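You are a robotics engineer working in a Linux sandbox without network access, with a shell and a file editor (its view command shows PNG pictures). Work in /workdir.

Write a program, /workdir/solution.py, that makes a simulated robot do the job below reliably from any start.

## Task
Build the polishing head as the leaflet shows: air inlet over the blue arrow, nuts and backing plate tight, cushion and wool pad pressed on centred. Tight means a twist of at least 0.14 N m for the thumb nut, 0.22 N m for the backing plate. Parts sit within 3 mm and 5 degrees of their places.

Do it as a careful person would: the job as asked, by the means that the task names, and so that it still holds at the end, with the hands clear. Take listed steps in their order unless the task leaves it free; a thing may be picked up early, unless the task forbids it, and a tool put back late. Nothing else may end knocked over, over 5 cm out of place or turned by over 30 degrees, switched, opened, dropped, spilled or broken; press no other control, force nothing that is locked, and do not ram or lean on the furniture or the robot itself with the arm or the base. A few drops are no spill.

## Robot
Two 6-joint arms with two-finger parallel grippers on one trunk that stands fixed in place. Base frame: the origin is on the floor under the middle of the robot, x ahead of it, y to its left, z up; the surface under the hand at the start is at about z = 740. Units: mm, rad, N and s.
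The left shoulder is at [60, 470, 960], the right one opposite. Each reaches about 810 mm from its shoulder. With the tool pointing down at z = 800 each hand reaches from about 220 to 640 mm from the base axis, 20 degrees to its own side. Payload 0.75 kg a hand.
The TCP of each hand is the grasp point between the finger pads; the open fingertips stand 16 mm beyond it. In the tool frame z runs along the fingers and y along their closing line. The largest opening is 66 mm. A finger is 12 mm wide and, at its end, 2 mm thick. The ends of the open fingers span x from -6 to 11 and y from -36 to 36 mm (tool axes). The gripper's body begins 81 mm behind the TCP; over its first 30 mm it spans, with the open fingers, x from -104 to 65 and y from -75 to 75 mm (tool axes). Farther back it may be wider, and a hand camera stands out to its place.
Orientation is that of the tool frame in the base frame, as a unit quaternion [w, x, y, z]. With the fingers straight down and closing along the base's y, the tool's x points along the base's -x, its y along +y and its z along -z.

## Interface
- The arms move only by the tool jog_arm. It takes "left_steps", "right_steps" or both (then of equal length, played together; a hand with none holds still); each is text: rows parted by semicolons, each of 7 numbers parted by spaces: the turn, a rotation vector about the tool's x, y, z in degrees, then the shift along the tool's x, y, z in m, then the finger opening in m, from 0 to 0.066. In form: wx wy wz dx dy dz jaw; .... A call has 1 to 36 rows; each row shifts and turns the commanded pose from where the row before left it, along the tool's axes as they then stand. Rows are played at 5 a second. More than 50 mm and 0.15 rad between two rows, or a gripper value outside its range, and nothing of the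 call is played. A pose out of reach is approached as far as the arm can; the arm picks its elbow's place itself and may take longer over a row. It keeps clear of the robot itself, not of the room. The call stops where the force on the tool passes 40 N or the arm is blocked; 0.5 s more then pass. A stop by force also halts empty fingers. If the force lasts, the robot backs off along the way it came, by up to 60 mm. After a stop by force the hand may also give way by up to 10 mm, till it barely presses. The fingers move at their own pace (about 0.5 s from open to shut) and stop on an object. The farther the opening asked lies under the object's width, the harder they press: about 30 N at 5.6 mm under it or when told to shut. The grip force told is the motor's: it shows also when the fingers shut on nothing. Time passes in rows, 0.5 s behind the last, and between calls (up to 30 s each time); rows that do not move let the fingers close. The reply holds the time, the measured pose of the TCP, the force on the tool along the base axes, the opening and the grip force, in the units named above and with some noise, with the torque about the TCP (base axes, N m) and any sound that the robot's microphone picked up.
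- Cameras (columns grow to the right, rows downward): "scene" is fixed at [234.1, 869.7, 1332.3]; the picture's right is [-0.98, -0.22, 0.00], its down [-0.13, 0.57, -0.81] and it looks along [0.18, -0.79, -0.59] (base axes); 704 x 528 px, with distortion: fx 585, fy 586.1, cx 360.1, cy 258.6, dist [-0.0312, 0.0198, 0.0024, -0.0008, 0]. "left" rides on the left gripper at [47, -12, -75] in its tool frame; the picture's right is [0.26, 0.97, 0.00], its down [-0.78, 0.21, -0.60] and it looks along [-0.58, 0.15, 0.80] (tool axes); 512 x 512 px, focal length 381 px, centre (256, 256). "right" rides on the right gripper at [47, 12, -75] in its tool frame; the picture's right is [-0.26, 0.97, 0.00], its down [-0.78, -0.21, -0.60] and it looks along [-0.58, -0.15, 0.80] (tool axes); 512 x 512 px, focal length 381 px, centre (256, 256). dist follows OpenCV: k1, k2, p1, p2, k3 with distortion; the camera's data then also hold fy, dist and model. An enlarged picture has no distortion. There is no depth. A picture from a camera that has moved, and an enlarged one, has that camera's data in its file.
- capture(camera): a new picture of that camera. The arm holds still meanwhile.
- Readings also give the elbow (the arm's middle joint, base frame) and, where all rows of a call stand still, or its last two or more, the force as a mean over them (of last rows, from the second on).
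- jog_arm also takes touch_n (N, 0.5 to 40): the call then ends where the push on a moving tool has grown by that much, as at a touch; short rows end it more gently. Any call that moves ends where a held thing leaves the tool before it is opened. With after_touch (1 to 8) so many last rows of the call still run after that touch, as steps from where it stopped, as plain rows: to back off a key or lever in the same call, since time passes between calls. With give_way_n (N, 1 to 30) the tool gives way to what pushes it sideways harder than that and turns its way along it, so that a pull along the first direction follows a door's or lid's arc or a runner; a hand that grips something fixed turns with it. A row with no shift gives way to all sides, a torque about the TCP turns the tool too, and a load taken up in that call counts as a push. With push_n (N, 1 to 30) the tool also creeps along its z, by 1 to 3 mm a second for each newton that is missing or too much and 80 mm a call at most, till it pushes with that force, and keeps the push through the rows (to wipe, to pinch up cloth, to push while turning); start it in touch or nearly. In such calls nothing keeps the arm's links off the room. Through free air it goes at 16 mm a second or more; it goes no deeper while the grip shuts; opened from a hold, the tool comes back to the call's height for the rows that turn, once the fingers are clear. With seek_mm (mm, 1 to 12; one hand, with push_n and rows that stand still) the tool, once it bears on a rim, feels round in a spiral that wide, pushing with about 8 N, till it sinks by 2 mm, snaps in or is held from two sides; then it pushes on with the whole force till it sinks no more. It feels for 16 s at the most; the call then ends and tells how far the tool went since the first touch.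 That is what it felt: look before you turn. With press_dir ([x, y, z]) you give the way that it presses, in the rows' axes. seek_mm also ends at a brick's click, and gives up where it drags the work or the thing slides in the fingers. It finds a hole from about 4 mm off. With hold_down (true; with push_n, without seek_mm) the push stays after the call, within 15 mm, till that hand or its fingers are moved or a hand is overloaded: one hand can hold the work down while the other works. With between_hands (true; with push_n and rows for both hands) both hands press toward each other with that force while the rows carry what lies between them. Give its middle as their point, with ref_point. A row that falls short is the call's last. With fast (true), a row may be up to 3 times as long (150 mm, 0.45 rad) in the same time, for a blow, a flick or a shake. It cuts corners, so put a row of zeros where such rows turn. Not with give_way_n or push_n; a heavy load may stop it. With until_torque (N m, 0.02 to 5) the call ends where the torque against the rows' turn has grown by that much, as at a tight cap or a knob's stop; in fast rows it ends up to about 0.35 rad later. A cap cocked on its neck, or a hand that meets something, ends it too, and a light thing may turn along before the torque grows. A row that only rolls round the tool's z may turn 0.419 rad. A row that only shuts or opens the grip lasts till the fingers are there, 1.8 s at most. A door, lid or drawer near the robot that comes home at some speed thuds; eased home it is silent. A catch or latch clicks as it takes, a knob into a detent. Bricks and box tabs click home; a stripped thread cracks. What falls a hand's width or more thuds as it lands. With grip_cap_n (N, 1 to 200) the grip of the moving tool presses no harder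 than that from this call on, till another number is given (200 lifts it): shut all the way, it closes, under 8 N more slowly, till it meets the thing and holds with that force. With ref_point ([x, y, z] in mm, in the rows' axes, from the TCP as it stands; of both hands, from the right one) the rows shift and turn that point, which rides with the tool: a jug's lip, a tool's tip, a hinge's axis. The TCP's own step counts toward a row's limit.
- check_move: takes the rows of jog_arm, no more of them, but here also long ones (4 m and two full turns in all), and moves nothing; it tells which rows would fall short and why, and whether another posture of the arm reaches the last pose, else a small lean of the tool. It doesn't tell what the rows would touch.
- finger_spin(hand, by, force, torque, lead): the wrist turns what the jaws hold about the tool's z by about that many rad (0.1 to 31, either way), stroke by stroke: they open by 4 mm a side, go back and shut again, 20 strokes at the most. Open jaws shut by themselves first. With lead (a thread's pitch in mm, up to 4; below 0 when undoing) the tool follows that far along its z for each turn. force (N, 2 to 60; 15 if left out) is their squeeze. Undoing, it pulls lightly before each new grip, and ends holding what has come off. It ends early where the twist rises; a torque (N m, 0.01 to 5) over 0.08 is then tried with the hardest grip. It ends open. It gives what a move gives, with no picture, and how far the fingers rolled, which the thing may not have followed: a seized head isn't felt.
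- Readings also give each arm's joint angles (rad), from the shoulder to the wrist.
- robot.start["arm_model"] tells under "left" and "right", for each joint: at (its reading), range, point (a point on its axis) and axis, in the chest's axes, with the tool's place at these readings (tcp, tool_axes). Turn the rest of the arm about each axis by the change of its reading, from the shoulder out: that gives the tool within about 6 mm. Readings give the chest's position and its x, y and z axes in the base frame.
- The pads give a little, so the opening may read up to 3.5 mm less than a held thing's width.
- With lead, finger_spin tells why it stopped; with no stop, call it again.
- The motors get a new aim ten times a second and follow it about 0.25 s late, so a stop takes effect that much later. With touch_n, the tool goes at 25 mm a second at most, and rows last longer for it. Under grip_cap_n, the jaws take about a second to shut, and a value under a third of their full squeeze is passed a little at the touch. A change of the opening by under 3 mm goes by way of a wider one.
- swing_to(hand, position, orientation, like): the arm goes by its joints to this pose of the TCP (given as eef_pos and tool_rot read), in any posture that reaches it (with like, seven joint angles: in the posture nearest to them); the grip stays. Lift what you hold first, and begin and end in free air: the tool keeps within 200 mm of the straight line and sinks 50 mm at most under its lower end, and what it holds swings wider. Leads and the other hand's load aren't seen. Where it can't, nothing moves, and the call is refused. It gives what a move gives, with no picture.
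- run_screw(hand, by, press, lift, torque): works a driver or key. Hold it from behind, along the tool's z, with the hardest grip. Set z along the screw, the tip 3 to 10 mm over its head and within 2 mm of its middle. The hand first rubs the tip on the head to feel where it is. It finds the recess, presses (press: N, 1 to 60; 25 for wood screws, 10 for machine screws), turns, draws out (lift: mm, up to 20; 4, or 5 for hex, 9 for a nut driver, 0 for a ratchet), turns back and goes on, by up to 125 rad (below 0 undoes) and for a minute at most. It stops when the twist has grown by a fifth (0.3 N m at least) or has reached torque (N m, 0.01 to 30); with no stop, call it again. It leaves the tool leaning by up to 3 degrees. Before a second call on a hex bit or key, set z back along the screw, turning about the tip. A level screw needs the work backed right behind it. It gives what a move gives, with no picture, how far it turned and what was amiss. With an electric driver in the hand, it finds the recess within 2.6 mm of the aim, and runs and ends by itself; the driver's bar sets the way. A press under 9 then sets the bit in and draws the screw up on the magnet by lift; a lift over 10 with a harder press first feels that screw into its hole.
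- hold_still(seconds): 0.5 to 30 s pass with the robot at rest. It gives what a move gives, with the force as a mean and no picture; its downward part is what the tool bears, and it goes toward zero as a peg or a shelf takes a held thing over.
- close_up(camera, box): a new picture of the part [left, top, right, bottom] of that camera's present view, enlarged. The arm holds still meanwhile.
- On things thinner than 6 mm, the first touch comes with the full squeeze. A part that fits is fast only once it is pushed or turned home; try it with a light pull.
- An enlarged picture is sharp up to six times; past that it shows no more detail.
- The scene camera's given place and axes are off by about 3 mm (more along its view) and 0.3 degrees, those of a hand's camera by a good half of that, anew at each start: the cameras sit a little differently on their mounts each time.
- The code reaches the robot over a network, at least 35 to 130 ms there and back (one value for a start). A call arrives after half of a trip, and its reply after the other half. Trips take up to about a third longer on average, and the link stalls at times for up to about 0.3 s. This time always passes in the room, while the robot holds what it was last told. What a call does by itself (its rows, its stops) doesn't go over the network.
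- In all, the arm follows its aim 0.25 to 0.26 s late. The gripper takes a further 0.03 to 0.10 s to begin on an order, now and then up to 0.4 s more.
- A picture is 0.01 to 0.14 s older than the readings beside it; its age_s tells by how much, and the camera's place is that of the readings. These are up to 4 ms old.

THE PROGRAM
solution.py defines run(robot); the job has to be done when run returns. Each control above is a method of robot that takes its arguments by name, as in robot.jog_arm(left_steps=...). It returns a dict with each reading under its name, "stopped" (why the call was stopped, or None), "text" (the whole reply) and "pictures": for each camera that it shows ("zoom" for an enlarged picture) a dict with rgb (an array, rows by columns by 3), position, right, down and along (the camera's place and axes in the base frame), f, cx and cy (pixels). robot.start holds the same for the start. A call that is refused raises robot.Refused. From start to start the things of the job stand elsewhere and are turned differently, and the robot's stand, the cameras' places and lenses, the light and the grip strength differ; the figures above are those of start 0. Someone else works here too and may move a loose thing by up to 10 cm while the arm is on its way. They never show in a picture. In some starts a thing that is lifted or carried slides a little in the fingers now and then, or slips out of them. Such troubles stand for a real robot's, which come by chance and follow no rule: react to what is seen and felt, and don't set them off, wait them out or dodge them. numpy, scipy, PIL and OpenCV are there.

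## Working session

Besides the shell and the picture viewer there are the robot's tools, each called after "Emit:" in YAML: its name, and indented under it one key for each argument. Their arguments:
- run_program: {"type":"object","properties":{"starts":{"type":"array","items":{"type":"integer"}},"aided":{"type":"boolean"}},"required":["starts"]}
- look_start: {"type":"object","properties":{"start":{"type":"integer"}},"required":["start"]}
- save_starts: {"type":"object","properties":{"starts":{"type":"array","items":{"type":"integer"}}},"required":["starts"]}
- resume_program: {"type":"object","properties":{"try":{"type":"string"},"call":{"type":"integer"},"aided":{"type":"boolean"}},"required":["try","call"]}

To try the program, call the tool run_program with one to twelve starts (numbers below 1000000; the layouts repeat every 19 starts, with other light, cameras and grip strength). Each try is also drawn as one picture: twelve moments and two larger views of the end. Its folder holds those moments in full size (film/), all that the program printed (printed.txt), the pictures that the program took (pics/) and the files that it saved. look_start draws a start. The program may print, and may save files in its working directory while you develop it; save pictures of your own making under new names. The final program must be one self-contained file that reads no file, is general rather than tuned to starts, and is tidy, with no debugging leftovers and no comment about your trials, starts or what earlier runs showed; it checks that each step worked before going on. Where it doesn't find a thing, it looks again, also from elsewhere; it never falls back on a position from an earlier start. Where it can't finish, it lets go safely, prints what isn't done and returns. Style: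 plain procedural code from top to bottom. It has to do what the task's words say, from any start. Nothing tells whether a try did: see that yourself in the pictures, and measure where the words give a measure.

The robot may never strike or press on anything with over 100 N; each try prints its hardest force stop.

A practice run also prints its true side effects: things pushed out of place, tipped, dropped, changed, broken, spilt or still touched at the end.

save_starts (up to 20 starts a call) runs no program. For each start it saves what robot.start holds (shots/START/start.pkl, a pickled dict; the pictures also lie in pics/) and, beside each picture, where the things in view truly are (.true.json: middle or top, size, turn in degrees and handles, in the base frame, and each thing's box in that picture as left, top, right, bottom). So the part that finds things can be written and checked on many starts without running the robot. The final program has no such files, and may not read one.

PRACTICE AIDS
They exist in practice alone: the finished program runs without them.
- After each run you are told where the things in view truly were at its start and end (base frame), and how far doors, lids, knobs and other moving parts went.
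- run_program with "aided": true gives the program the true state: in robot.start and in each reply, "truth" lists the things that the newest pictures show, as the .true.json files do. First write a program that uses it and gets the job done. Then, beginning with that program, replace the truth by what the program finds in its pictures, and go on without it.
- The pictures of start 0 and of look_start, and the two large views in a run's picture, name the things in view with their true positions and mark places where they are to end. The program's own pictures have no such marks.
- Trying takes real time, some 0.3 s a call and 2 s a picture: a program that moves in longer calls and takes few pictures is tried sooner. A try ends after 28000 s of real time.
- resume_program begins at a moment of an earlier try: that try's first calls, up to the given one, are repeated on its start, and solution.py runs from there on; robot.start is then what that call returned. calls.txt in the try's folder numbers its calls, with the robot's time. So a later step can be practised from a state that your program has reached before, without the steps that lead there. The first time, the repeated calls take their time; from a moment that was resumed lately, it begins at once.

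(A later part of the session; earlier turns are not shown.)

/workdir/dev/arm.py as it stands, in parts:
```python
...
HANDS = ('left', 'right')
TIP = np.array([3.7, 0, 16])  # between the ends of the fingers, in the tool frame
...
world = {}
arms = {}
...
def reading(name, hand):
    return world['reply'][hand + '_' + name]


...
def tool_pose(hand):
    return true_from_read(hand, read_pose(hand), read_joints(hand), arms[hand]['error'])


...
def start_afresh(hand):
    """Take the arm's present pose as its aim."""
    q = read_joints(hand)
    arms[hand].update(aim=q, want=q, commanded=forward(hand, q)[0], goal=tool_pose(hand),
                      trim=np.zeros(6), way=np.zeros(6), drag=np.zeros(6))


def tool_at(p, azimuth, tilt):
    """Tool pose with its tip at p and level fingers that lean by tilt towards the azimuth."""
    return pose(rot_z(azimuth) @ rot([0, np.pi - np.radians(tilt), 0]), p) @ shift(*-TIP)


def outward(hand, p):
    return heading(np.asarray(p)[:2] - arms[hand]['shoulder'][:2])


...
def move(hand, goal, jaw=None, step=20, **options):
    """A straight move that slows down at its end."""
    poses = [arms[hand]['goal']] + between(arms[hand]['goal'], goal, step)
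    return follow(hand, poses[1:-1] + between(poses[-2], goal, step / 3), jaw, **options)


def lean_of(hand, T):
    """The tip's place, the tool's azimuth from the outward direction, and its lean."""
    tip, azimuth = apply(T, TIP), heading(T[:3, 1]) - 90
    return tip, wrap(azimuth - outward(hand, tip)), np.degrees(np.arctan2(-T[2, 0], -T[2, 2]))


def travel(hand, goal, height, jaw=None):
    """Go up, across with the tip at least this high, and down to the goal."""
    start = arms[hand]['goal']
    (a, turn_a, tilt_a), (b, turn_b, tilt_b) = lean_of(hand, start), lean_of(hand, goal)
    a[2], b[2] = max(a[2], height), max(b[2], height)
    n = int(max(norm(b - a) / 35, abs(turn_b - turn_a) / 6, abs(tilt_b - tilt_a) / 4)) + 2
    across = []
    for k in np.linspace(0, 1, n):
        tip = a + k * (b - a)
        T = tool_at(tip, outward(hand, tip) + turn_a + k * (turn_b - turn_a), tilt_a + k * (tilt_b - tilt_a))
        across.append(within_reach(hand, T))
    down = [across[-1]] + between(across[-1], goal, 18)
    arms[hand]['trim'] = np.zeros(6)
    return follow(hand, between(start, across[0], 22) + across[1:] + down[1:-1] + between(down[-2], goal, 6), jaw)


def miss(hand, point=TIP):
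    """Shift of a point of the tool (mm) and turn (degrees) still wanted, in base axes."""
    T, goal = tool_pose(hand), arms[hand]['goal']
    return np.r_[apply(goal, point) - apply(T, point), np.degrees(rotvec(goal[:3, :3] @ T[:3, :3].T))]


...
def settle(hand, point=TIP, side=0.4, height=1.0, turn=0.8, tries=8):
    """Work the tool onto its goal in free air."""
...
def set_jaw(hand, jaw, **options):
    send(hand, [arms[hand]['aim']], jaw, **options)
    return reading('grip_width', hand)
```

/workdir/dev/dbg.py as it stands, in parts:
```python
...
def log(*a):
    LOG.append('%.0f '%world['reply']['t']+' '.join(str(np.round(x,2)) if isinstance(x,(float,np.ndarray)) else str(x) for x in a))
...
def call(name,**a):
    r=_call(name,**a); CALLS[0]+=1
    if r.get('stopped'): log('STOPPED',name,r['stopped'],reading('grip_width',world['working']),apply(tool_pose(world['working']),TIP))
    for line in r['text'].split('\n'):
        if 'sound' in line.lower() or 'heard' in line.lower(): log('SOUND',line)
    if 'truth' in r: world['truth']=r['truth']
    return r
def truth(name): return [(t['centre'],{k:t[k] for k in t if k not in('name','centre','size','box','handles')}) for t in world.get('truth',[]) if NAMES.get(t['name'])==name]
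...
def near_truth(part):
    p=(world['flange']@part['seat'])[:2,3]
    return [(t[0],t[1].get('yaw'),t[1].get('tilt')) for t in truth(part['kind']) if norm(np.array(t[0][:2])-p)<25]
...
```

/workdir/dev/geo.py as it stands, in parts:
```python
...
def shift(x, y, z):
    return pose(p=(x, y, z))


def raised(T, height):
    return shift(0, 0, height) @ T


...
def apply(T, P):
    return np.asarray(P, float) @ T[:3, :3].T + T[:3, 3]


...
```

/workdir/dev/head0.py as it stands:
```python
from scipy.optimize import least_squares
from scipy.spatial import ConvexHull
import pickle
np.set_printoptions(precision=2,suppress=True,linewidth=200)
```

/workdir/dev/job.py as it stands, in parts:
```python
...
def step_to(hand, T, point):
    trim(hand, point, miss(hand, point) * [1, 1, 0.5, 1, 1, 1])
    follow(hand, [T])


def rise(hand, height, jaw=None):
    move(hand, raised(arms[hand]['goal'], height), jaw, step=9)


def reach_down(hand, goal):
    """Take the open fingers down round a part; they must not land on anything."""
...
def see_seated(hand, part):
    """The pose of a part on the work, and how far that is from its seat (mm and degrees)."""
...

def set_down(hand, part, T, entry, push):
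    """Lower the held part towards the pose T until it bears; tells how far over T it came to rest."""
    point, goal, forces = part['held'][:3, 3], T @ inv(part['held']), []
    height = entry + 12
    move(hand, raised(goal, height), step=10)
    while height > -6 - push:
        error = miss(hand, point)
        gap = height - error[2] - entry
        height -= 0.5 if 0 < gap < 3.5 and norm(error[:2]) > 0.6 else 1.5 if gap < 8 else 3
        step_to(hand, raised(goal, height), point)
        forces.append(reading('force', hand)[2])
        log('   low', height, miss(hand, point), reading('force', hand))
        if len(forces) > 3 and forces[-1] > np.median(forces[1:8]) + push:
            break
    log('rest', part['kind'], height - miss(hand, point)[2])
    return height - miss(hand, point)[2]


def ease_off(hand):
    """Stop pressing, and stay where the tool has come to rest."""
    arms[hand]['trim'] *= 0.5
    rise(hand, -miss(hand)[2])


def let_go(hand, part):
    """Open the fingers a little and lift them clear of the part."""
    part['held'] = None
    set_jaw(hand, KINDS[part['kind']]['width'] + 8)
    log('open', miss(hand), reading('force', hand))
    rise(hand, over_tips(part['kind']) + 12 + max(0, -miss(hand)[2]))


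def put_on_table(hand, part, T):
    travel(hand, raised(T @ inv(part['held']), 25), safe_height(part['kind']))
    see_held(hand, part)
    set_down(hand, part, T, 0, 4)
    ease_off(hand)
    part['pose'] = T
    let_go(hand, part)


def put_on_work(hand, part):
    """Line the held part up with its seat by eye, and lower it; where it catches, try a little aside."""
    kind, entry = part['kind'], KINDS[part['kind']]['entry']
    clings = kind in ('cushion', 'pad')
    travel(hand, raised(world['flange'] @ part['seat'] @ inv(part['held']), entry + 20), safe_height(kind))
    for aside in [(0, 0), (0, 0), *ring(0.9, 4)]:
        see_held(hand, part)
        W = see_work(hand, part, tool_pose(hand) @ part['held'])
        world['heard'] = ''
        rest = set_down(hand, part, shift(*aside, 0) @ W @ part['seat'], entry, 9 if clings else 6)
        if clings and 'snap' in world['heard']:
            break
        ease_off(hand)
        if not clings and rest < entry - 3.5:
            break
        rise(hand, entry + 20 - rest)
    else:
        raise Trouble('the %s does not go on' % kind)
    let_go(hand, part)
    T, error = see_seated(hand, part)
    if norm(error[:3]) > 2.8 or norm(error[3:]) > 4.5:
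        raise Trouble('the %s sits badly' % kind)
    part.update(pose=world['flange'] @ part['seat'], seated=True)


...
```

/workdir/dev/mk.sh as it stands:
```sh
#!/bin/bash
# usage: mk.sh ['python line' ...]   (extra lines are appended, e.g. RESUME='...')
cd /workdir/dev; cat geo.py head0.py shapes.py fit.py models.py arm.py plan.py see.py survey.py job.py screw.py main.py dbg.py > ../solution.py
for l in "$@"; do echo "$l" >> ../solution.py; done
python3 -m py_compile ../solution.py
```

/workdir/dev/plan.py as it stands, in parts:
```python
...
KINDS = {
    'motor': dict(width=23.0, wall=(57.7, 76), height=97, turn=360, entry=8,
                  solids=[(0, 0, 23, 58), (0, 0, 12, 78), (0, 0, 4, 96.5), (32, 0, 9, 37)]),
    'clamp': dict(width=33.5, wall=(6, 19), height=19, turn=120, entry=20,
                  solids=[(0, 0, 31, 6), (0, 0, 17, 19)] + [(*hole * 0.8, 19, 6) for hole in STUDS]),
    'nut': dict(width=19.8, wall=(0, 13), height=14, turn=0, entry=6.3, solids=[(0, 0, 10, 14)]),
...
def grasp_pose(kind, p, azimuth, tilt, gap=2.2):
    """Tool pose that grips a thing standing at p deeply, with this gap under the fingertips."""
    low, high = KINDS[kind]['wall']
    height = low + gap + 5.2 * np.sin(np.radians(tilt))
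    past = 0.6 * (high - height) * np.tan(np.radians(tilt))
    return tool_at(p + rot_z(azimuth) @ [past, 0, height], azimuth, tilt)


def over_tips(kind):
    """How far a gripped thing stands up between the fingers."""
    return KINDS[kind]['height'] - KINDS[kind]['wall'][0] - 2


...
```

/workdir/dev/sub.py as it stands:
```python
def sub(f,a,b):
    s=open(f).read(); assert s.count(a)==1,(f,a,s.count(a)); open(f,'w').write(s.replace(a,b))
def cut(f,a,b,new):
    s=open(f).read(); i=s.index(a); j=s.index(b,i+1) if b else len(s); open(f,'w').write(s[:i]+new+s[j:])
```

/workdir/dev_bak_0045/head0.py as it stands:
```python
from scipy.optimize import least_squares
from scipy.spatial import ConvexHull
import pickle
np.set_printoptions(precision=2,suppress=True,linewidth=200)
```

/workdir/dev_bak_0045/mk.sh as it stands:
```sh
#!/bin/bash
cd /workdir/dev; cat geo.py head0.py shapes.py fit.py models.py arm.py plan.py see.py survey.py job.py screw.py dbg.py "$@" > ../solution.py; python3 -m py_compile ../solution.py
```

```bash
cd /workdir/dev; cat plantest.py off.py; ./mk.sh; time python3 plantest.py 2>&1 | cut -c1-330
```

```text
exec(open('/workdir/dev/off.py').read())
for s in range(19):
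    set_up(Fake(s)); TR=truth_of(s); F=[t for t in TR if t['name']=='mounting flange'][0]['centre']
    pool=[t for t in TR if t['name'] in NAMES]; parts=[]
    for k,seat in SEATS:
        t=[t for t in pool if NAMES[t['name']]==k][0]; pool.remove(t); parts.append(dict(kind=k,seat=seat,pose=truth_pose(t),seated=False))
    world.update(flange=shift(F[0],F[1],740),parts=parts,furniture=np.zeros((0,4)),working='left'); out=[]
    for p in parts:
        o=p['kind'][:3]+':'
        for _ in range(4):
            l=plan_leg(p); o+='%s%d'%(l['hand'][0],l['tilt'])+('!%d'%l['cost'] if l['cost']>14 else '')
            if l['spot'] is None: break
            p['pose']=pose(rot_z(heading(p['pose'][:3,0])+l['turn']),l['spot'])
        p['pose']=world['flange']@p['seat']; out.append(o)
        if p is parts[4]:
            for n in parts[2:5]: n['pose']=raised(n['pose'],-6)
            for n in parts[2:5]: h,t,a,b=plan_strokes(n); out.append('[%s%d/%d]'%(h[0],t,b-a))
        if p['kind']=='plate': p['pose']=raised(p['pose'],-5); h,t,a,b=plan_strokes(p); out.append('[%s%d/%d]'%(h[0],t,b-a))
    print(s,int(F[1]),' '.join(out))
import sys,json,pickle,glob,time
for f in('geo','head0','shapes','fit','models','arm','plan'): exec(open('/workdir/dev/%s.py'%f).read())
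_v=open('/workdir/dev/vis.py').read(); exec(_v[_v.index('def overlay'):])
NAMES={'air motor':'motor','clamp flange':'clamp','thumb nut':'nut','splash guard':'guard','backing plate':'plate','foam cushion':'cushion','small wool pad':'pad'}
def truth_pose(t):
    p=np.array([*t['centre'][:2],740.]); a=0
    if t['name']=='air motor': a=t['yaw']-90; p-=rot_z(a)@[8.5,0,0]
    if t['name']=='clamp flange': a=t['yaw']+90; p-=rot_z(a)@[10,0,0]
    return pose(rot_z(a),p)
def truth_of(s):
    names={}
    for f in glob.glob(f'/workdir/shots/{s}/pics/*.true.json'):
        j=json.load(open(f))
        for t in j if isinstance(j,list) else j.get('things',[]): names[(t['name'],tuple(t['centre'])[:2])]=t
    return list(names.values())
class Fake:
    def __init__(s,n): s.start=pickle.load(open(f'/workdir/shots/{n}/start.pkl','rb'))
0 170 mot:l4 cla:l0 nut:l4 nut:l12 nut:l0 [l4/200] [l4/164] [l0/200] gua:l0 pla:r0l0 [l0/200] cus:r20l0 pad:l28
1 -80 mot:r12 cla:l0r8 nut:l0r16 nut:l28 nut:r0 [r20/52] [l39/88] [r4/196] gua:l8r12 pla:r12 [r20/124] cus:r12 pad:r20
2 -80 mot:r8 cla:l24r12 nut:r16 nut:l28 nut:r0 [r20/52] [l39/88] [r4/196] gua:l0r12 pla:r12 [r20/124] cus:r12 pad:r12
3 120 mot:l36 cla:l4 nut:r0l12 nut:l0 nut:l4 [l4/136] [l4/164] [l0/200] gua:l32 pla:l8 [l0/200] cus:r16l4 pad:r4l4
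4 170 mot:l0 cla:l0 nut:l4 nut:l16 nut:l16 [l4/200] [l4/164] [l0/200] gua:l12 pla:l0 [l0/200] cus:l36 pad:r0l0
5 20 mot:l20 cla:l20 nut:r36 nut:r32 nut:r16 [l42/28] [l20/124] [r28/104] gua:l20 pla:r28 [l32/100] cus:r28 pad:l28
6 120 mot:l12 cla:l4 nut:l28 nut:l0 nut:r0l4 [l4/136] [l4/164] [l0/200] gua:l4 pla:r0l4 [l0/200] cus:l42 pad:r0l4
7 120 mot:l4 cla:l4 nut:l12 nut:r20l0 nut:r39 [l4/136] [l4/164] [l0/200] gua:l4 pla:l16 [l0/200] cus:l36!14 pad:r8l4
8 70 mot:r39l12 cla:l12 nut:r4l20 nut:r0l4 nut:r28 [l20/48] [l4/168] [r36/84] gua:l12 pla:l12 [l24/124] cus:l16 pad:l16
9 120 mot:l4 cla:l16 nut:l32 nut:l12 nut:l4 [l4/136] [l4/164] [l0/200] gua:l4 pla:l24 [l0/200] cus:r28l4 pad:r0l4
10 120 mot:l4 cla:l4 nut:r12l12 nut:l4 nut:r0l4 [l4/136] [l4/164] [l0/200] gua:l4 pla:l24 [l0/200] cus:r0l4 pad:r0l4
11 70 mot:l12 cla:l12 nut:r20l20 nut:l8 nut:l36 [l20/48] [l4/168] [r36/84] gua:l12 pla:l24 [l24/124] cus:r0l12 pad:r8l12
12 70 mot:l12 cla:l16 nut:l20 nut:l32 nut:r28 [l20/48] [l4/168] [r36/84] gua:l12 pla:l12 [l24/124] cus:l28 pad:r8l12
13 20 mot:l24 cla:l20 nut:r36 nut:r0l12 nut:r16 [l42/28] [l20/124] [r28/104] gua:l20 pla:l20 [l32/100] cus:r28 pad:r32
14 70 mot:l12 cla:l12 nut:l20 nut:r20l4 nut:r28 [l20/48] [l4/168] [r36/84] gua:l12 pla:r4l12 [l24/124] cus:r0l12 pad:r8l12
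15 120 mot:l0 cla:l4 nut:l12 nut:l16 nut:l12 [l4/136] [l4/164] [l0/200] gua:l4 pla:l4 [l0/200] cus:l20 pad:r4l4
16 -80 mot:l24r8 cla:l4r8 nut:r20 nut:r12 nut:r0 [r20/52] [l39/88] [r4/196] gua:l36r12 pla:r28 [r20/124] cus:r12 pad:r12
17 170 mot:l0 cla:l0 nut:l4 nut:l20 nut:r20l0 [l4/200] [l4/164] [l0/200] gua:l4 pla:l12 [l0/200] cus:l32 pad:r0l0
18 170 mot:l0 cla:l0 nut:r36l4 nut:r12l0 nut:r12l0 [l4/200] [l4/164] [l0/200] gua:l0 pla:l16 [l0/200] cus:l0 pad:r0l0
real	2m3.267s
user	2m1.626s
sys	0m1.448s
```

```bash
cd /workdir; cat tools/tw.py; python3 tools/tw.py runs/027_start5/log.txt | cut -c1-900; python3 tools/tw.py runs/027_start1/log.txt | cut -c1-700
```

```text
import sys,re
# compact view of the screwing in a log
for f in sys.argv[1:]:
    print('==',f); out=None
    def flush():
        if out: print(out[0],'| n',len(out[1]),'turns %.2f'%out[1][-1][0] if out[1] else '','| T',' '.join('%.2f'%t[2] for t in out[1][-12:]).replace('0.','.'),'| w',' '.join('%.1f'%t[1] for t in out[1][-4:]),'| maxmiss %.1f'%max([t[3] for t in out[1]]+[0]))
    for l in open(f):
        if ' POST ' in l: flush(); out=[l.strip(),[]]
        elif 'seated' in l and out and not out[1]:
            m=re.search(r'\[([^\]]*)\]',l); out[0]+=' z%.1f'%float(m.group(1).split()[2])
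        elif '  turn ' in l:
            w=l.split(); m=[float(x) for x in re.search(r'\[([^\]]*)\]',l).group(1).split()]
            out[1].append((float(w[2]),float(w[5]),float(w[7]),max(abs(x) for x in m[:3])))
        elif 'TROUBLE' in l: flush(); out=None; print(l.strip()[:120])
    flush()
== runs/027_start5/log.txt
293 TROUBLE the nut is not where it was
470 POST nut left 42 260 300 z0.3 | n 49 turns 5.40 | T .04 .06 -.01 .10 .07 .10 .04 .05 .08 .02 .04 -.01 | w 18.2 17.9 18.4 18.2 | maxmiss 1.7
922 POST nut left 20 252 376 z0.3 | n 16 turns 5.40 | T -.03 .04 -.01 -.02 -.02 .02 -.06 -.09 -.03 -.01 -.05 -.06 | w 18.6 18.4 18.7 18.2 | maxmiss 2.8
1134 POST nut right 30 352 464 z0.6 | n 18 turns 5.40 | T -.05 -.06 -.02 -.12 -.06 -.15 -.06 -.04 -.08 -.08 -.12 -.03 | w 18.6 18.2 18.2 18.5 | maxmiss 1.9
1393 POST nut right 30 352 464 z0.5 | n 39 turns 6.48 | T -.06 -.10 -.08 -.14 -.04 -.07 .05 .03 .09 .12 .24 .26 | w 18.0 18.0 18.0 18.3 | maxmiss 1.8
1474 POST nut left 20 252 376 z0.3 | n 20 turns 5.96 | T .11 .08 .14 .19 .11 .18 .17 .24 .18 .16 .26 .26 | w 18.1 18.1 18.1 18.0 | maxmiss 2.2
1526 POST nut left 42 344 372 z-0.0 | n 75 turns 7.48 | T -.03 .22 -.00 .27 -.01 .26 .04 .17 .07 .22 .01 .29 | w 18.6 18.7 18.7 19.0 | maxmiss 1.6
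1784 POST nut right 30 352 464 z0.3 | n 3 turns 6.57 | T .05 .24 .21 | w 18.7 18.1 18.8 | maxmiss 0.9
1810 POST nut left 20 252 376 z0.0 | n 9 turns 6.21 | T .07 .08 .16 .08 .07 .13 .20 .25 .27 | w 18.2 18.2 18.2 18.5 | maxmiss 1.7
1843 POST nut left 36 344 368 z1.0 | n 19 turns 8.01 | T .04 .21 .13 .22 .06 .20 .11 .28 .06 .27 .12 .29 | w 18.9 18.3 18.6 18.7 | maxmiss 1.4
2003 POST plate right 42 0 96 z-1.5 | n 13 turns 3.30 | T -.01 -.08 -.09 -.09 -.17 -.07 -.15 -.16 -.18 -.11 -.15 -.12 | w 50.0 49.4 49.1 49.7 | maxmiss 1.6
2212 POST plate right 42 0 96 z-0.8 | n 44 turns 4.16 | T -.08 -.09 -.11 -.16 -.20 -.12 -.04 .11 .20 .35 .20 .54 | w 50.2 50.2 49.5 49.3 | maxmiss 3.2
2319 TROUBLE the right arm was stopped: stopped in row 1 (right hand): the force on the tool passed its limit at 44 N (t
2430 TROUBLE the cushion was not found
2541 TROUBLE the cushion was not found
2653 TROUBLE the cushion was not found
2764 TROUBLE the cushion was not found
== runs/027_start1/log.txt
359 TROUBLE the nut is not where it was
575 POST nut right 12 0 80 z0.5 | n 25 turns 5.40 | T -.04 -.02 -.01 -.04 -.01 -.02 .02 -.03 -.01 .01 -.02 .01 | w 18.2 18.2 18.7 18.8 | maxmiss 2.5
793 POST nut right 12 352 460 z-1.2 | n 18 turns 5.40 | T -.02 .03 -.01 .00 -.04 -.02 .00 .06 -.01 .05 .05 .04 | w 18.0 18.1 18.3 18.1 | maxmiss 2.8
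987 POST nut right 0 300 500 z-0.0 | n 10 turns 5.40 | T -.00 .05 .04 .02 .05 .02 .02 .00 .03 .01 | w 18.6 18.2 19.0 18.5 | maxmiss 2.2
1147 POST nut right 0 296 496 z0.4 | n 36 turns 6.40 | T .06 .06 .08 .03 .01 .06 .08 .17 .10 .17 .20 .29 | w 18.6 18.2 18.2 18.3 | maxmiss 2.5
1208 POST nut right 8 352 460 z-0.5 | n 24 turns 6.07 | T .20 .16 .16 .04 .17 .20 .21 .25 .15 .10 .26 .33 | w 18.7 18.5 18.3 18.3 | maxmiss 2.2
1260 POST nut right 16 348 400 z0.5 | n 32 turns 6.29 | T .04 .03 .05 .10 .13 .08 .11 .15 .11 .18 .24 .30 | w 18.3 18.3 18.0 18.2 | maxmiss 1.6
1330 POST nut right 4 320 488 z0.5 | n 1 turns 6.43 | T .30 | w 18.4 | maxmiss 0.5
1347 POST nut right 16 344 408 z-0.3 | n 6 turns 6.23 | T -.00 .11 .15 .16 .28 .26 | w 18.1 18.1 18.1 18.1 | maxmiss 1.1
1367 POST nut right 16 344 396 z1.1 | n 3 turns 6.37 | T .19 .25 .33 | w 18.1 18.1 18.3 | maxmiss 1.6
1401 TROUBLE the guard is not where it was
1429 TROUBLE the guard is not where it was
1458 TROUBLE the guard is not where it was
1486 TROUBLE the guard is not where it was
1514 TROUBLE the guard is not where it was
```

```bash
cd /workdir/runs; for s in 2 6 7 9 10 11 12 13 14 16; do echo "== $s"; awk '/STEP 2 /{p=1} p&&/SOUND|rest |seated|TROUBLE|open /' 029_start$s/log.txt | cut -c1-130 | grep -v "^$" | tr '\n' '|' | sed 's/SOUND //g; s/  */ /g' | cut -c1-900; echo; done
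```

```text
== 2
697 heard: snap|698 rest cushion 0.17|700 open [ 0.11 2.67 3.48 0.51 -0.3 0.22] [0.7, 0.2, 1.7]|704 seated cushion 0.91 [ 0.3 0.23 0.13 -0.45 -0.36 0. ] [([491.0, -80.0, 873.0], -56.0, 0)]|747 heard: snap|747 heard: pop|749 rest pad -0.39|750 open [ 1.53 1.68 2.79 0.78 -0.45 -0.1 ] [-0.1, -0.1, 1.5]|755 seated pad 0.78 [ 0.91 1.57 -1.1 0.22 -1.06 0.01] [([491.0, -79.0, 888.0], 39.0, 0)]|

== 6
594 rest cushion 0.39|596 open [-0.46 -1.11 -0.81 -0.6 -0.08 0.38] [3.1, -2.7, -1.8]|641 rest pad 2.39|643 open [ 0.63 -2.01 -0.48 -0.16 -0.26 -0.03] [7.6, 4.5, -1.6]|

== 7
682 heard: snap|684 rest cushion 0.49|685 open [ 1.93 0.09 2.57 0.14 -0.6 -0.6 ] [-0.5, 0.5, 0.5]|689 seated cushion 0.94 [ 0.34 -0.19 0.12 -0.3 -0.35 -0. ] [([490.0, 120.0, 873.0], -113.0, 0)]|733 rest pad -0.59|735 open [-0.57 -1.72 0.12 -0.08 -0.06 0.07] [3.6, 6.1, -2.2]|759 TROUBLE the pad is not where it was|804 heard: snap|804 heard: pop|806 rest pad -0.71|807 open [ 2.84 -0.48 4.85 -0.45 -0.83 0.22] [0.0, 0.3, 1.6]|811 seated pad 0.81 [-0.1 -0.49 -1.25 -0.28 0.34 0.02] [([489.0, 120.0, 888.0], 128.0, 0)]|

== 9
529 rest cushion 0.16|531 open [ 0.41 -0.77 -0.06 0.42 0.08 -0.57] [9.0, 5.1, -1.3]|564 rest pad 1.71|566 open [ 2.78 -3.64 -0.21 0.04 -0.24 0.37] [-2.5, -0.8, 11.1]|

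== 10
703 rest cushion -0.04|705 open [-1.55 -0.68 -0.16 0.1 -0.15 0.02] [2.1, 3.3, -2.6]|752 heard: snap|755 rest cushion -0.53|756 open [ 0.1 -0.95 2.5 -0.31 -0.56 0.04] [-0.5, -0.3, 1.3]|760 seated cushion 0.91 [ 0.61 -0.33 -0.33 -0.18 -0.07 0. ] [([490.0, 121.0, 873.0], -67.0, 0)]|794 heard: snap|797 rest pad 1.48|798 open [ 1.74 -1.04 3.79 -0.29 -0.4 0.15] [0.7, -0.3, 1.5]|802 seated pad 0.82 [ 0.24 -0.62 0.97 -0.65 -0.39 0.01] [([491.0, 120.0, 888.0], -162.0, 0)]|

== 11
663 rest cushion -0.69|666 open [-0.97 1.62 -0.56 0.98 0.03 -0.05] [2.1, 3.9, -2.1]|712 heard: snap|713 rest cushion 0.08|715 open [-1.18 1.69 -4.79 0.35 0.3 0.07] [-1.9, 0.9, 0.1]|719 seated cushion 0.91 [-0.08 0.69 0.26 -0.48 -0.05 0. ] [([490.0, 70.0, 873.0], -145.0, 0)]|762 rest pad -0.25|764 open [-0.97 0.2 -0.58 0.47 0.15 0.04] [1.4, 3.6, -2.4]|807 heard: snap|810 rest pad -0.33|812 open [-0.92 0.54 -5.25 0.48 0.32 0.07] [2.2, -1.9, 0.9]|816 seated pad 0.75 [ 0.14 -0.55 -0.38 -0.49 0.17 0.02] [([490.0, 70.0, 888.0], 77.0, 0)]|

== 12
554 rest cushion 0.33|556 open [ 0.8 0.37 -0.02 -0.31 -0.24 0.03] [-3.3, 1.5, 0.6]|604 rest pad 0.87|606 open [ 0.93 -4.56 -3.59 0.42 -0.69 0.07] [3.0, 1.6, -0.3]|

== 13
647 heard: snap|647 rest cushion 0.8|649 open [-0.57 -1.07 -3.88 0.1 -0.29 -0.03] [-4.4, -4.4, -0.6]|653 seated cushion 0.91 [ 0.12 -0.61 0.9 0.42 0.09 0. ] [([490.0, 21.0, 873.0], 40.0, 0)]|694 heard: snap|696 rest pad 0.07|697 open [ 1.69 1.19 2.71 0.34 -0.62 0.14] [-0.9, -0.4, 1.0]|701 seated pad 0.81 [ 2.38 -0.26 -0.94 0.84 -1.59 0.06] [([490.0, 21.0, 888.0], 118.0, 0)]|

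== 14
685 rest cushion 0.19|687 open [-0.27 -1.22 -0.09 -0.15 0.06 -0.42] [3.5, 1.6, -1.2]|720 rest pad 0.09|722 open [ 0.18 0.15 0.65 0.08 -0.18 -0.38] [11.2, 3.4, -0.9]|

== 16
526 rest cushion 0.02|528 open [-0.45 -0.97 -0.19 -0.27 0.29 -0.35] [0.7, -0.2, -0.6]|560 rest pad 0.45|563 open [-0.72 0.32 -0.28 0.12 0.02 -0.32] [-2.4, -1.6, -0.1]|
```

```bash
cd /workdir/runs; for s in 2 7; do grep -B9 -A5 "heard: pop" 029_start$s/log.txt | cut -c1-130; grep "STEP 1 \|held pad" 029_start$s/log.txt; done; grep -B12 -A3 "heard: pop" 027_start0/log.txt | cut -c1-130
```

```text
741    low 4.5 [ 0.65  0.33  1.38  0.37 -0.37 -0.  ] [-5.4, -5.1, -1.8]
742    low 4.0 [ 0.63  0.31  0.77  0.32 -0.27  0.1 ] [-4.7, -3.8, 0.0]
742    low 3.5 [-0.97 -0.63  0.24  0.21  0.05  0.01] [1.4, 0.8, 0.9]
743    low 3.0 [-0.81 -0.84  0.06  0.02 -0.23 -0.53] [1.5, 1.5, 1.0]
744    low 2.5 [ 0.08  0.06  0.07  0.13 -0.48  0.34] [-2.7, -0.9, -0.3]
745    low 1.0 [-0.34 -0.2  -1.25  0.34 -0.02  0.12] [2.0, 1.5, 1.9]
746    low -0.5 [-0.1   0.12 -1.63  0.26 -0.27 -0.37] [-0.5, -0.7, 2.3]
747 SOUND heard: snap
747    low -2.0 [-0.87 -0.37 -1.97  0.01 -0.01 -0.16] [1.2, 0.2, 7.6]
747 SOUND heard: pop
747    low -3.5 [-1.06 -0.43 -3.08 -0.21 -0.09 -0.07] [4.1, 2.9, 9.5]
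748    low -5.0 [-1.27 -0.56 -4.69 -0.27 -0.01  0.19] [4.7, 2.7, 9.7]
749    low -6.5 [-1.18 -0.54 -6.11 -0.09  0.43  0.22] [-2.1, -0.3, 10.6]
749 rest pad -0.39
750 open [ 1.53  1.68  2.79  0.78 -0.45 -0.1 ] [-0.1, -0.1, 1.5]
704 STEP 1 press on the pad calls 581 cpu 36
724 held pad 0.75 56.4 [-0.97  0.15 -0.33  1.58 -0.92 -0.39]
731 held pad 0.74 56.4 [ 0.25 -0.18 -0.05 -0.96  1.2   0.26]
798    low 8.0 [ 0.22 -1.95  0.34 -0.45 -0.24  0.08] [-5.5, 4.5, 0.0]
799    low 6.5 [-0.91 -0.24 -0.73  0.02  0.09  0.07] [0.3, 0.6, 0.7]
800    low 5.0 [0.09 0.24 0.56 0.02 0.08 0.05] [1.6, -0.7, 1.6]
800    low 3.5 [-0.44  0.78 -0.86  0.17  0.15 -0.05] [0.6, -0.3, 2.0]
801    low 3.0 [-0.12  0.54 -0.74  0.02  0.08  0.05] [0.4, -1.0, 1.6]
802    low 1.5 [ 0.37 -0.37 -0.35  0.02  0.08 -0.08] [2.1, -1.7, 1.9]
803    low 0.0 [-0.13  0.03 -1.55  0.02  0.08 -0.07] [1.8, 0.7, 2.7]
804 SOUND heard: snap
804    low -1.5 [-0.95  0.29 -1.61  0.35  0.34 -0.09] [2.5, -0.8, 2.9]
804 SOUND heard: pop
804    low -3.0 [-0.95  0.06 -2.79  0.24  0.37 -0.1 ] [-2.4, 1.6, 5.6]
805    low -4.5 [-0.81  0.08 -4.21  0.25  0.15  0.17] [-2.6, 3.1, 5.8]
806    low -6.0 [-0.9   0.45 -5.29  0.15  0.18  0.17] [-2.0, 2.3, 10.8]
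806 rest pad -0.71
807 open [ 2.84 -0.48  4.85 -0.45 -0.83  0.22] [0.0, 0.3, 1.6]
689 STEP 1 press on the pad calls 585 cpu 35
716 held pad 0.76 55.7 [-1.31 -0.7   0.61  0.73 -2.29 -0.13]
724 held pad 0.78 56.0 [-0.22  0.03  0.62  0.61 -0.83 -0.08]
788 held pad 0.78 55.8 [-0.84 -0.78  0.52  0.53 -2.44  0.  ]
793 held pad 0.77 55.8 [-0.42  0.18 -0.03 -0.32  0.82  0.06]
1549    low 6.0 [ 0.1  -0.77 -0.36 -0.17  0.09  0.18] [3.1, -3.2, 0.4]
1550    low 4.5 [ 0.69 -0.67 -1.73 -0.12 -0.16  0.06] [-3.6, 3.2, -1.1]
1551    low 3.0 [-0.69  0.48 -3.28  0.23  0.22 -0.18] [0.9, -0.7, 1.7]
1552    low 1.5 [-0.49  1.24 -1.97  0.38  0.3  -0.01] [-0.4, -0.3, 0.8]
1552    low 1.0 [-0.54 -0.13 -0.79  0.2   0.1   0.  ] [-3.8, 1.7, 0.5]
1553    low -0.5 [-0.27  0.14 -1.08  0.14 -0.12 -0.  ] [-4.8, 3.3, 2.1]
1554 SOUND heard: snap
1554    low -2.0 [ 0.06  0.16 -1.67  0.25 -0.15  0.12] [-2.3, 0.4, 2.4]
1555    low -3.5 [-0.05  0.1  -3.04 -0.04  0.06  0.13] [-5.7, 2.5, 9.8]
1556    low -5.0 [-0.17  0.07 -4.47 -0.15  0.09  0.24] [1.1, -1.7, 13.9]
1557    low -6.5 [-0.28  0.22 -5.95 -0.01  0.17  0.24] [-2.2, 0.9, 14.5]
1558 rest cushion -0.55
1559 SOUND heard: pop
     fit 109 call 951 0.53 n380 [-0.16  0.59 -0.68 -0.1   0.12  0.07]
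     fit 110 call 953 0.87 n107 [ 0.17  0.27 -0.38  0.07 -0.14 -0.  ]
1564 seated cushion 0.87 [ 0.17  0.27 -0.38  0.07 -0.14 -0.  ] [([490.0, 171.0, 868.0], -97.0, 0)]
```

```bash
cd /workdir/dev; tail -5 ../runs/029_start7/log.txt | cut -c1-150; grep "LEG pad" ../runs/029_start7/log.txt | cut -c1-120; python3 - <<'E'
from sub import *
sub('job.py','''def put_on_table(hand, part, T):''','''def press_on(hand, part):
    """Press on the middle of a part with the shut fingertips; tells whether it was heard to take and to hold."""
    _, turn, tilt = lean_of(hand, arms[hand]['goal'])
    top = apply(part['pose'], [0, 0, KINDS[part['kind']]['height']])
    goal, forces = tool_at(top, outward(hand, top) + turn, tilt), []
    move(hand, raised(goal, 14), 0, step=10)
    settle(hand, side=1.5, height=3, turn=2, tries=4)
    for height in np.arange(12, -24, -2.0):
        step_to(hand, raised(goal, height), TIP)
        forces.append(reading('force', hand)[2])
        log('   press', height, miss(hand), reading('force', hand))
        if len(forces) > 3 and forces[-1] > np.median(forces[1:5]) + 14:
            break
    ease_off(hand)
    rise(hand, 25)
    return world['heard'].rfind('snap') > world['heard'].rfind('pop')


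def put_on_table(hand, part, T):''')
E
cat > x3.py <<'E'
RESUME='/workdir/runs/029_start7/ck_01.pkl'
def mount(part):
    hand='left'; world['working']=hand
    for h in HANDS: start_afresh(h)
    arms[hand]['jaw']=66; arms['right']['jaw']=66
    part['pose']=world['flange']@part['seat']
    print(press_on(hand,part),world['heard'],near_truth(part))
    print(press_on(hand,part),world['heard'],near_truth(part))
    rise(hand,10,66); print(see_seated(hand,part)[1])
E
./mk.sh "$(cat x3.py)"
```

```text
806 rest pad -0.71
807 open [ 2.84 -0.48  4.85 -0.45 -0.83  0.22] [0.0, 0.3, 1.6]
     fit 102 call 675 0.55 n438 [-0.29  0.04 -0.33  0.12  0.06 -0.18]
     fit 103 call 677 0.81 n96 [-0.1  -0.49 -1.25 -0.28  0.34  0.02]
811 seated pad 0.81 [-0.1  -0.49 -1.25 -0.28  0.34  0.02] [([489.0, 120.0, 888.0], 128.0, 0)]
689 LEG pad {'hand': 'right', 'tilt': np.int64(8), 'azimuth': np.int64(30), 'turn': np.int64(30), 'spot': array([320. , 
736 LEG pad {'hand': 'left', 'tilt': np.int64(8), 'azimuth': np.int64(300), 'turn': np.int64(20), 'spot': None, 'cost': 
766 LEG pad {'hand': 'left', 'tilt': np.int64(12), 'azimuth': np.int64(310), 'turn': np.int64(10), 'spot': None, 'cost':
```

Emit:
resume_program:
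  try: "029_start7"
  call: 677
  aided: true

```text
start 7: the program ran to its end; ended at 853 s after 41 calls; force stops 0; side effects: none; picture: runs/031_start7/film.png
truly, at the start (base frame, mm): air motor middle [440.0, 247.0, 788.0], turned 129.0 degrees; clamp flange middle [457.0, 417.0, 749.0], turned 75.0 degrees; splash guard middle [578.0, 407.0, 748.0], turned 177.0 degrees; thumb nut middle [310.0, 237.0, 747.0], turned 85.0 degrees; thumb nut middle [522.0, -54.0, 747.0], turned -7.0 degrees; thumb nut middle [588.0, -19.0, 747.0], turned 50.0 degrees; backing plate middle [401.0, -34.0, 755.0], turned -35.0 degrees; foam cushion middle [618.0, 55.0, 746.0], turned 177.0 degrees; small wool pad middle [567.0, -179.0, 749.0], turned 89.0 degrees; mounting flange middle [490.0, 120.0, 786.0], turned -90.0 degrees
truly, at the end (base frame, mm): air motor middle [482.0, 120.0, 799.0], turned -90.0 degrees; clamp flange middle [485.0, 128.0, 818.0], turned 30.0 degrees; splash guard middle [490.0, 120.0, 837.0], turned 128.0 degrees; thumb nut middle [470.0, 85.0, 828.0], turned 76.0 degrees; thumb nut middle [470.0, 154.0, 828.0], turned 44.0 degrees; backing plate middle [490.0, 120.0, 852.0], turned -15.0 degrees; foam cushion middle [496.0, 125.0, 873.0], turned -115.0 degrees; small wool pad middle [496.0, 125.0, 888.0], turned 126.0 degrees
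True heard: snap [([496.0, 125.0, 888.0], 127.0, 0)]
True heard: snap [([496.0, 125.0, 888.0], 126.0, 0)]
[ 6.33  4.55 -3.06  0.77  0.73  0.09]
The polishing head is built.
```

```bash
cd /workdir/runs; cut -c1-130 031_start7/log.txt | head -60
```

```text
812 STEP 1 press on the pad calls 585 cpu 1
817    press 12.0 [-0.85  0.2  -4.41  0.37  0.5  -0.08] [1.4, -2.2, 1.4]
818    press 10.0 [-0.59  0.51 -3.74  0.5   0.58  0.01] [2.0, -1.1, 1.0]
819    press 8.0 [ 0.05 -0.23 -3.92  0.32  0.4  -0.  ] [0.5, -0.7, 2.1]
820    press 6.0 [-0.07 -0.32 -2.45  0.43  0.37 -0.02] [1.0, -0.6, 2.5]
820    press 4.0 [-0.28  0.38 -1.95  0.42  0.37 -0.03] [0.2, 0.9, 2.3]
821    press 2.0 [ 0.34 -0.31 -0.62  0.11  0.25  0.3 ] [0.0, 0.8, 1.4]
822    press 0.0 [ 0.37 -0.7  -0.76 -0.25  0.25  0.28] [-2.6, 3.0, 3.1]
823    press -2.0 [ 0.16  0.86 -3.06  0.36  0.15 -0.16] [-1.5, 1.3, 4.0]
824    press -4.0 [-2.2   0.75 -4.76  0.43  0.72 -0.19] [0.0, 0.1, 10.4]
824    press -6.0 [-1.7   1.1  -6.7   0.65  0.65 -0.29] [-1.9, 1.7, 9.8]
825    press -8.0 [-1.59  1.29 -8.4   0.59  0.57  0.07] [0.7, -1.5, 16.2]
826    press -10.0 [ -2.02   1.41 -10.32   0.74   0.64   0.07] [0.7, -0.6, 19.3]
832    press 12.0 [ 0.7  -0.98  1.41 -0.02 -0.2   0.13] [-1.9, 1.5, 0.4]
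832    press 10.0 [ 0.07 -0.32  1.44 -0.19 -0.03  0.  ] [-0.5, 1.3, 0.7]
833    press 8.0 [-0.38  0.71 -0.08 -0.01  0.14 -0.  ] [-1.0, 0.1, 1.2]
834    press 6.0 [ 0.2   0.39  1.41 -0.01  0.15 -0.03] [1.3, -1.4, 1.3]
835    press 4.0 [ 0.1   0.49 -0.09 -0.01  0.15 -0.04] [0.9, -0.7, 1.1]
836    press 2.0 [ 0.71 -0.13  1.01 -0.05  0.04 -0.06] [1.2, -0.9, 2.6]
836    press 0.0 [ 0.18  0.3  -1.02  0.1   0.12 -0.06] [0.4, -0.6, 5.7]
837    press -2.0 [-1.14  0.95 -2.75  0.36  0.51 -0.18] [2.3, -0.6, 9.9]
838    press -4.0 [-1.    1.31 -4.51  0.6   0.2  -0.05] [1.1, -0.9, 12.8]
839    press -6.0 [-1.27  1.2  -6.42  0.66  0.44  0.19] [1.5, -1.9, 14.6]
840    press -8.0 [-1.53  1.1  -8.43  0.72  0.66  0.28] [2.3, -1.8, 16.7]
     fit 1 call 621 0.49 n282 [-1.64  0.14  1.33  0.    0.69 -0.48]
     fit 2 call 623 0.75 n96 [ 6.33  4.55 -3.06  0.77  0.73  0.09]
847 seated pad 0.75 [ 6.33  4.55 -3.06  0.77  0.73  0.09] [([496.0, 125.0, 888.0], 126.0, 0)]
```

View /workdir/runs/031_start7/film.png

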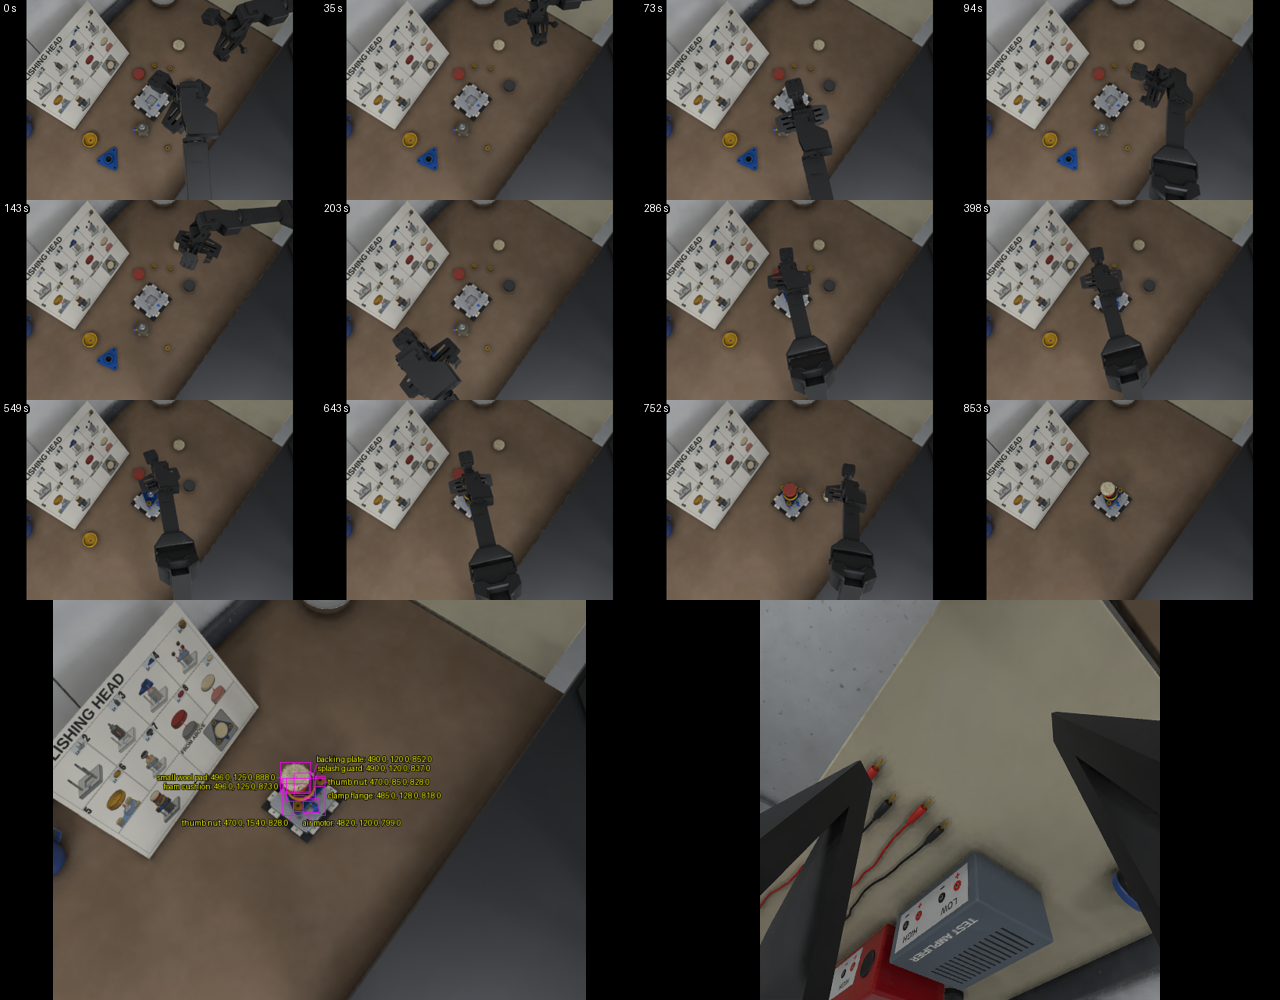

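```bash
cd /workdir/runs; ls 031_start7/film; sed -n 674,684p 029_start7/calls.txt; head -5 031_start7/calls.txt; tail -42 031_start7/calls.txt | head -8
```

```text
00_0s.png
01_35s.png
02_73s.png
03_94s.png
04_143s.png
05_203s.png
06_286s.png
07_398s.png
08_549s.png
09_643s.png
10_752s.png
11_853s.png
674 810.0 s hold_still
675 810.1 s close_up
676 811.4 s hold_still
677 811.5 s close_up
678 817.1 s jog_arm
679 817.1 s close_up
680 818.4 s jog_arm
1 4.0 s jog_arm
2 6.8 s jog_arm
3 8.6 s jog_arm
4 10.4 s jog_arm
5 12.2 s jog_arm
677 811.5 s close_up
678 813.5 s jog_arm
679 814.5 s jog_arm
680 815.5 s jog_arm
681 816.4 s jog_arm
682 817.2 s jog_arm
683 818.0 s jog_arm
684 818.8 s jog_arm
```

```bash
cd /workdir/dev; cat > x3.py <<'E'
RESUME='/workdir/runs/029_start7/ck_01.pkl'
def mount(part):
    hand='left'; world['working']=hand; world['heard']=''
    for h in HANDS: start_afresh(h)
    arms[hand]['jaw']=66; arms['right']['jaw']=66
    part['pose']=world['flange']@part['seat']
    print(apply(tool_pose(hand),TIP),part['pose'][:3,3])
    rise(hand,25)
    print(press_on(hand,part),world['heard'],near_truth(part))
    print(press_on(hand,part),world['heard'],near_truth(part))
    rise(hand,10,66); print(see_seated(hand,part)[1])
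E
./mk.sh "$(cat x3.py)"
```

```text
(no output)
```

Emit:
resume_program:
  try: "029_start7"
  call: 677
  aided: true

```text
start 7: the program ran to its end; ended at 853 s after 40 calls; force stops 0; side effects: none; picture: runs/032_start7/film.png
truly, at the start (base frame, mm): air motor middle [440.0, 247.0, 788.0], turned 129.0 degrees; clamp flange middle [457.0, 417.0, 749.0], turned 75.0 degrees; splash guard middle [578.0, 407.0, 748.0], turned 177.0 degrees; thumb nut middle [310.0, 237.0, 747.0], turned 85.0 degrees; thumb nut middle [522.0, -54.0, 747.0], turned -7.0 degrees; thumb nut middle [588.0, -19.0, 747.0], turned 50.0 degrees; backing plate middle [401.0, -34.0, 755.0], turned -35.0 degrees; foam cushion middle [618.0, 55.0, 746.0], turned 177.0 degrees; small wool pad middle [567.0, -179.0, 749.0], turned 89.0 degrees; mounting flange middle [490.0, 120.0, 786.0], turned -90.0 degrees
truly, at the end (base frame, mm): air motor middle [481.0, 120.0, 799.0], turned -90.0 degrees; clamp flange middle [485.0, 129.0, 818.0], turned 30.0 degrees; splash guard middle [490.0, 120.0, 837.0], turned 128.0 degrees; thumb nut middle [470.0, 85.0, 828.0], turned 76.0 degrees; thumb nut middle [530.0, 120.0, 828.0], turned 26.0 degrees; thumb nut middle [470.0, 154.0, 828.0], turned 44.0 degrees; backing plate middle [490.0, 120.0, 852.0], turned -14.0 degrees; foam cushion middle [489.0, 121.0, 873.0], turned -113.0 degrees; small wool pad middle [489.0, 121.0, 888.0], turned 128.0 degrees
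[488.59 115.77 896.99] [492.83 115.7  879.7 ]
False  [([489.0, 121.0, 888.0], 128.0, 0)]
False  [([489.0, 121.0, 888.0], 128.0, 0)]
[ 0.61 -0.14 -4.21 -0.04  0.47  0.01]
The polishing head is built.
```

```bash
cd /workdir/dev; grep "STEP 2 " ../runs/029_start7/log.txt; python3 - <<'E'
from sub import *
sub('job.py','''def set_down(hand, part, T, entry, push):
    """Lower the held part towards the pose T until it bears; tells how far over T it came to rest."""''','''def set_down(hand, part, T, entry, push, floor=-10):
    """Lower the held part towards the pose T until it bears or is floor mm over it; tells how far over T it is."""''')
sub('job.py','''        if len(forces) > 3 and forces[-1] > np.median(forces[1:8]) + push:
            break
    log('rest\'''','''        if height - miss(hand, point)[2] < floor or len(forces) > 3 and forces[-1] > np.median(forces[1:8]) + push:
            break
    log('rest\'''')
sub('job.py','''        world['heard'] = ''
        rest = set_down(hand, part, shift(*aside, 0) @ W @ part['seat'], entry, 9 if clings else 6)
        if clings and 'snap' in world['heard']:
            break
        ease_off(hand)
        if not clings and rest < entry - 3.5:
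            break
''','''        world['heard'] = ''
        rest = set_down(hand, part, shift(*aside, 0) @ W @ part['seat'], entry, 6, 1.8 if clings else -10)
        if clings:
            break
        ease_off(hand)
        if rest < entry - 3.5:
            break
''')
sub('job.py','''    rise(hand, over_tips(part['kind']) + 12 + max(0, -miss(hand)[2]))''','''    arms[hand]['trim'] = np.zeros(6)
    rise(hand, over_tips(part['kind']) + 14 + max(0, -miss(hand)[2]))''')
E
cat > x3.py <<'E'
RESUME='/workdir/runs/029_start7/ck_02.pkl'
_mount=mount
def mount(part):
    _mount(part); hand=world['working']; print('laid',world['heard'],near_truth(part))
    print(press_on(hand,part),world['heard'],near_truth(part))
    rise(hand,10,66); print(see_seated(hand,part)[1])
    if part['kind']=='pad':
        _, turn, tilt = lean_of(hand, arms[hand]['goal']); p=part['pose'][:3,3]
        reach_down(hand,grasp_pose('pad',p,outward(hand,p)+turn,tilt,4)); settle(hand); world['heard']=''
        set_jaw(hand,0); print('grip',world['heard'],reading('force',hand))
        for k in range(12):
            rise(hand,1.5); print(miss(hand)[:3],reading('force',hand),world['heard'])
            if 'pop' in world['heard']: break
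        rise(hand,5); call('capture',camera='scene'); print(truth('pad')[0][0],truth('cushion')[0][0])
        rise(hand,-5-1.5*k); print(world['heard']); set_jaw(hand,66); rise(hand,40)
E
./mk.sh "$(cat x3.py)"
```

```text
650 STEP 2 press on the cushion calls 548 cpu 33
```

Emit:
resume_program:
  try: "029_start7"
  call: 548
  aided: true

```text
start 7: the program ran to its end; ended at 911 s after 229 calls; force stops 0; side effects: none; picture: runs/033_start7/film.png
truly, at the start (base frame, mm): air motor middle [440.0, 247.0, 788.0], turned 129.0 degrees; clamp flange middle [457.0, 417.0, 749.0], turned 75.0 degrees; splash guard middle [578.0, 407.0, 748.0], turned 177.0 degrees; thumb nut middle [310.0, 237.0, 747.0], turned 85.0 degrees; thumb nut middle [522.0, -54.0, 747.0], turned -7.0 degrees; thumb nut middle [588.0, -19.0, 747.0], turned 50.0 degrees; backing plate middle [401.0, -34.0, 755.0], turned -35.0 degrees; foam cushion middle [618.0, 55.0, 746.0], turned 177.0 degrees; small wool pad middle [567.0, -179.0, 749.0], turned 89.0 degrees; mounting flange middle [490.0, 120.0, 786.0], turned -90.0 degrees
truly, at the end (base frame, mm): air motor middle [481.0, 119.0, 799.0], turned -90.0 degrees; clamp flange middle [485.0, 128.0, 818.0], turned 30.0 degrees; splash guard middle [489.0, 119.0, 837.0], turned 128.0 degrees; thumb nut middle [470.0, 85.0, 828.0], turned 76.0 degrees; thumb nut middle [530.0, 119.0, 828.0], turned 26.0 degrees; thumb nut middle [470.0, 154.0, 828.0], turned 44.0 degrees; backing plate middle [489.0, 119.0, 852.0], turned -15.0 degrees; foam cushion middle [489.0, 119.0, 873.0], turned -113.0 degrees; small wool pad middle [490.0, 119.0, 889.0], turned 129.0 degrees
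laid  [([490.0, 120.0, 874.0], -114.0, 0)]
True heard: snap [([490.0, 120.0, 873.0], -113.0, 0)]
Setback: the work is not where it was
laid  [([490.0, 120.0, 874.0], -113.0, 0)]
True heard: snap [([490.0, 120.0, 873.0], -113.0, 0)]
[ 0.01  0.04 -1.01  0.17  0.13  0.  ]
Setback: the pad is not where it was
laid  [([489.0, 120.0, 889.0], 130.0, 0)]
True heard: snap [([490.0, 120.0, 888.0], 130.0, 0)]
[ 1.32 -1.23 -2.95  0.49  0.68  0.02]
grip heard: pop [0.7, 0.6, 0.2]
[ 0.87  0.8  -0.21] [1.1, 0.5, -0.4] heard: pop
[489.0, 119.0, 892.0] [489.0, 119.0, 873.0]
heard: pop
The polishing head is built.
```

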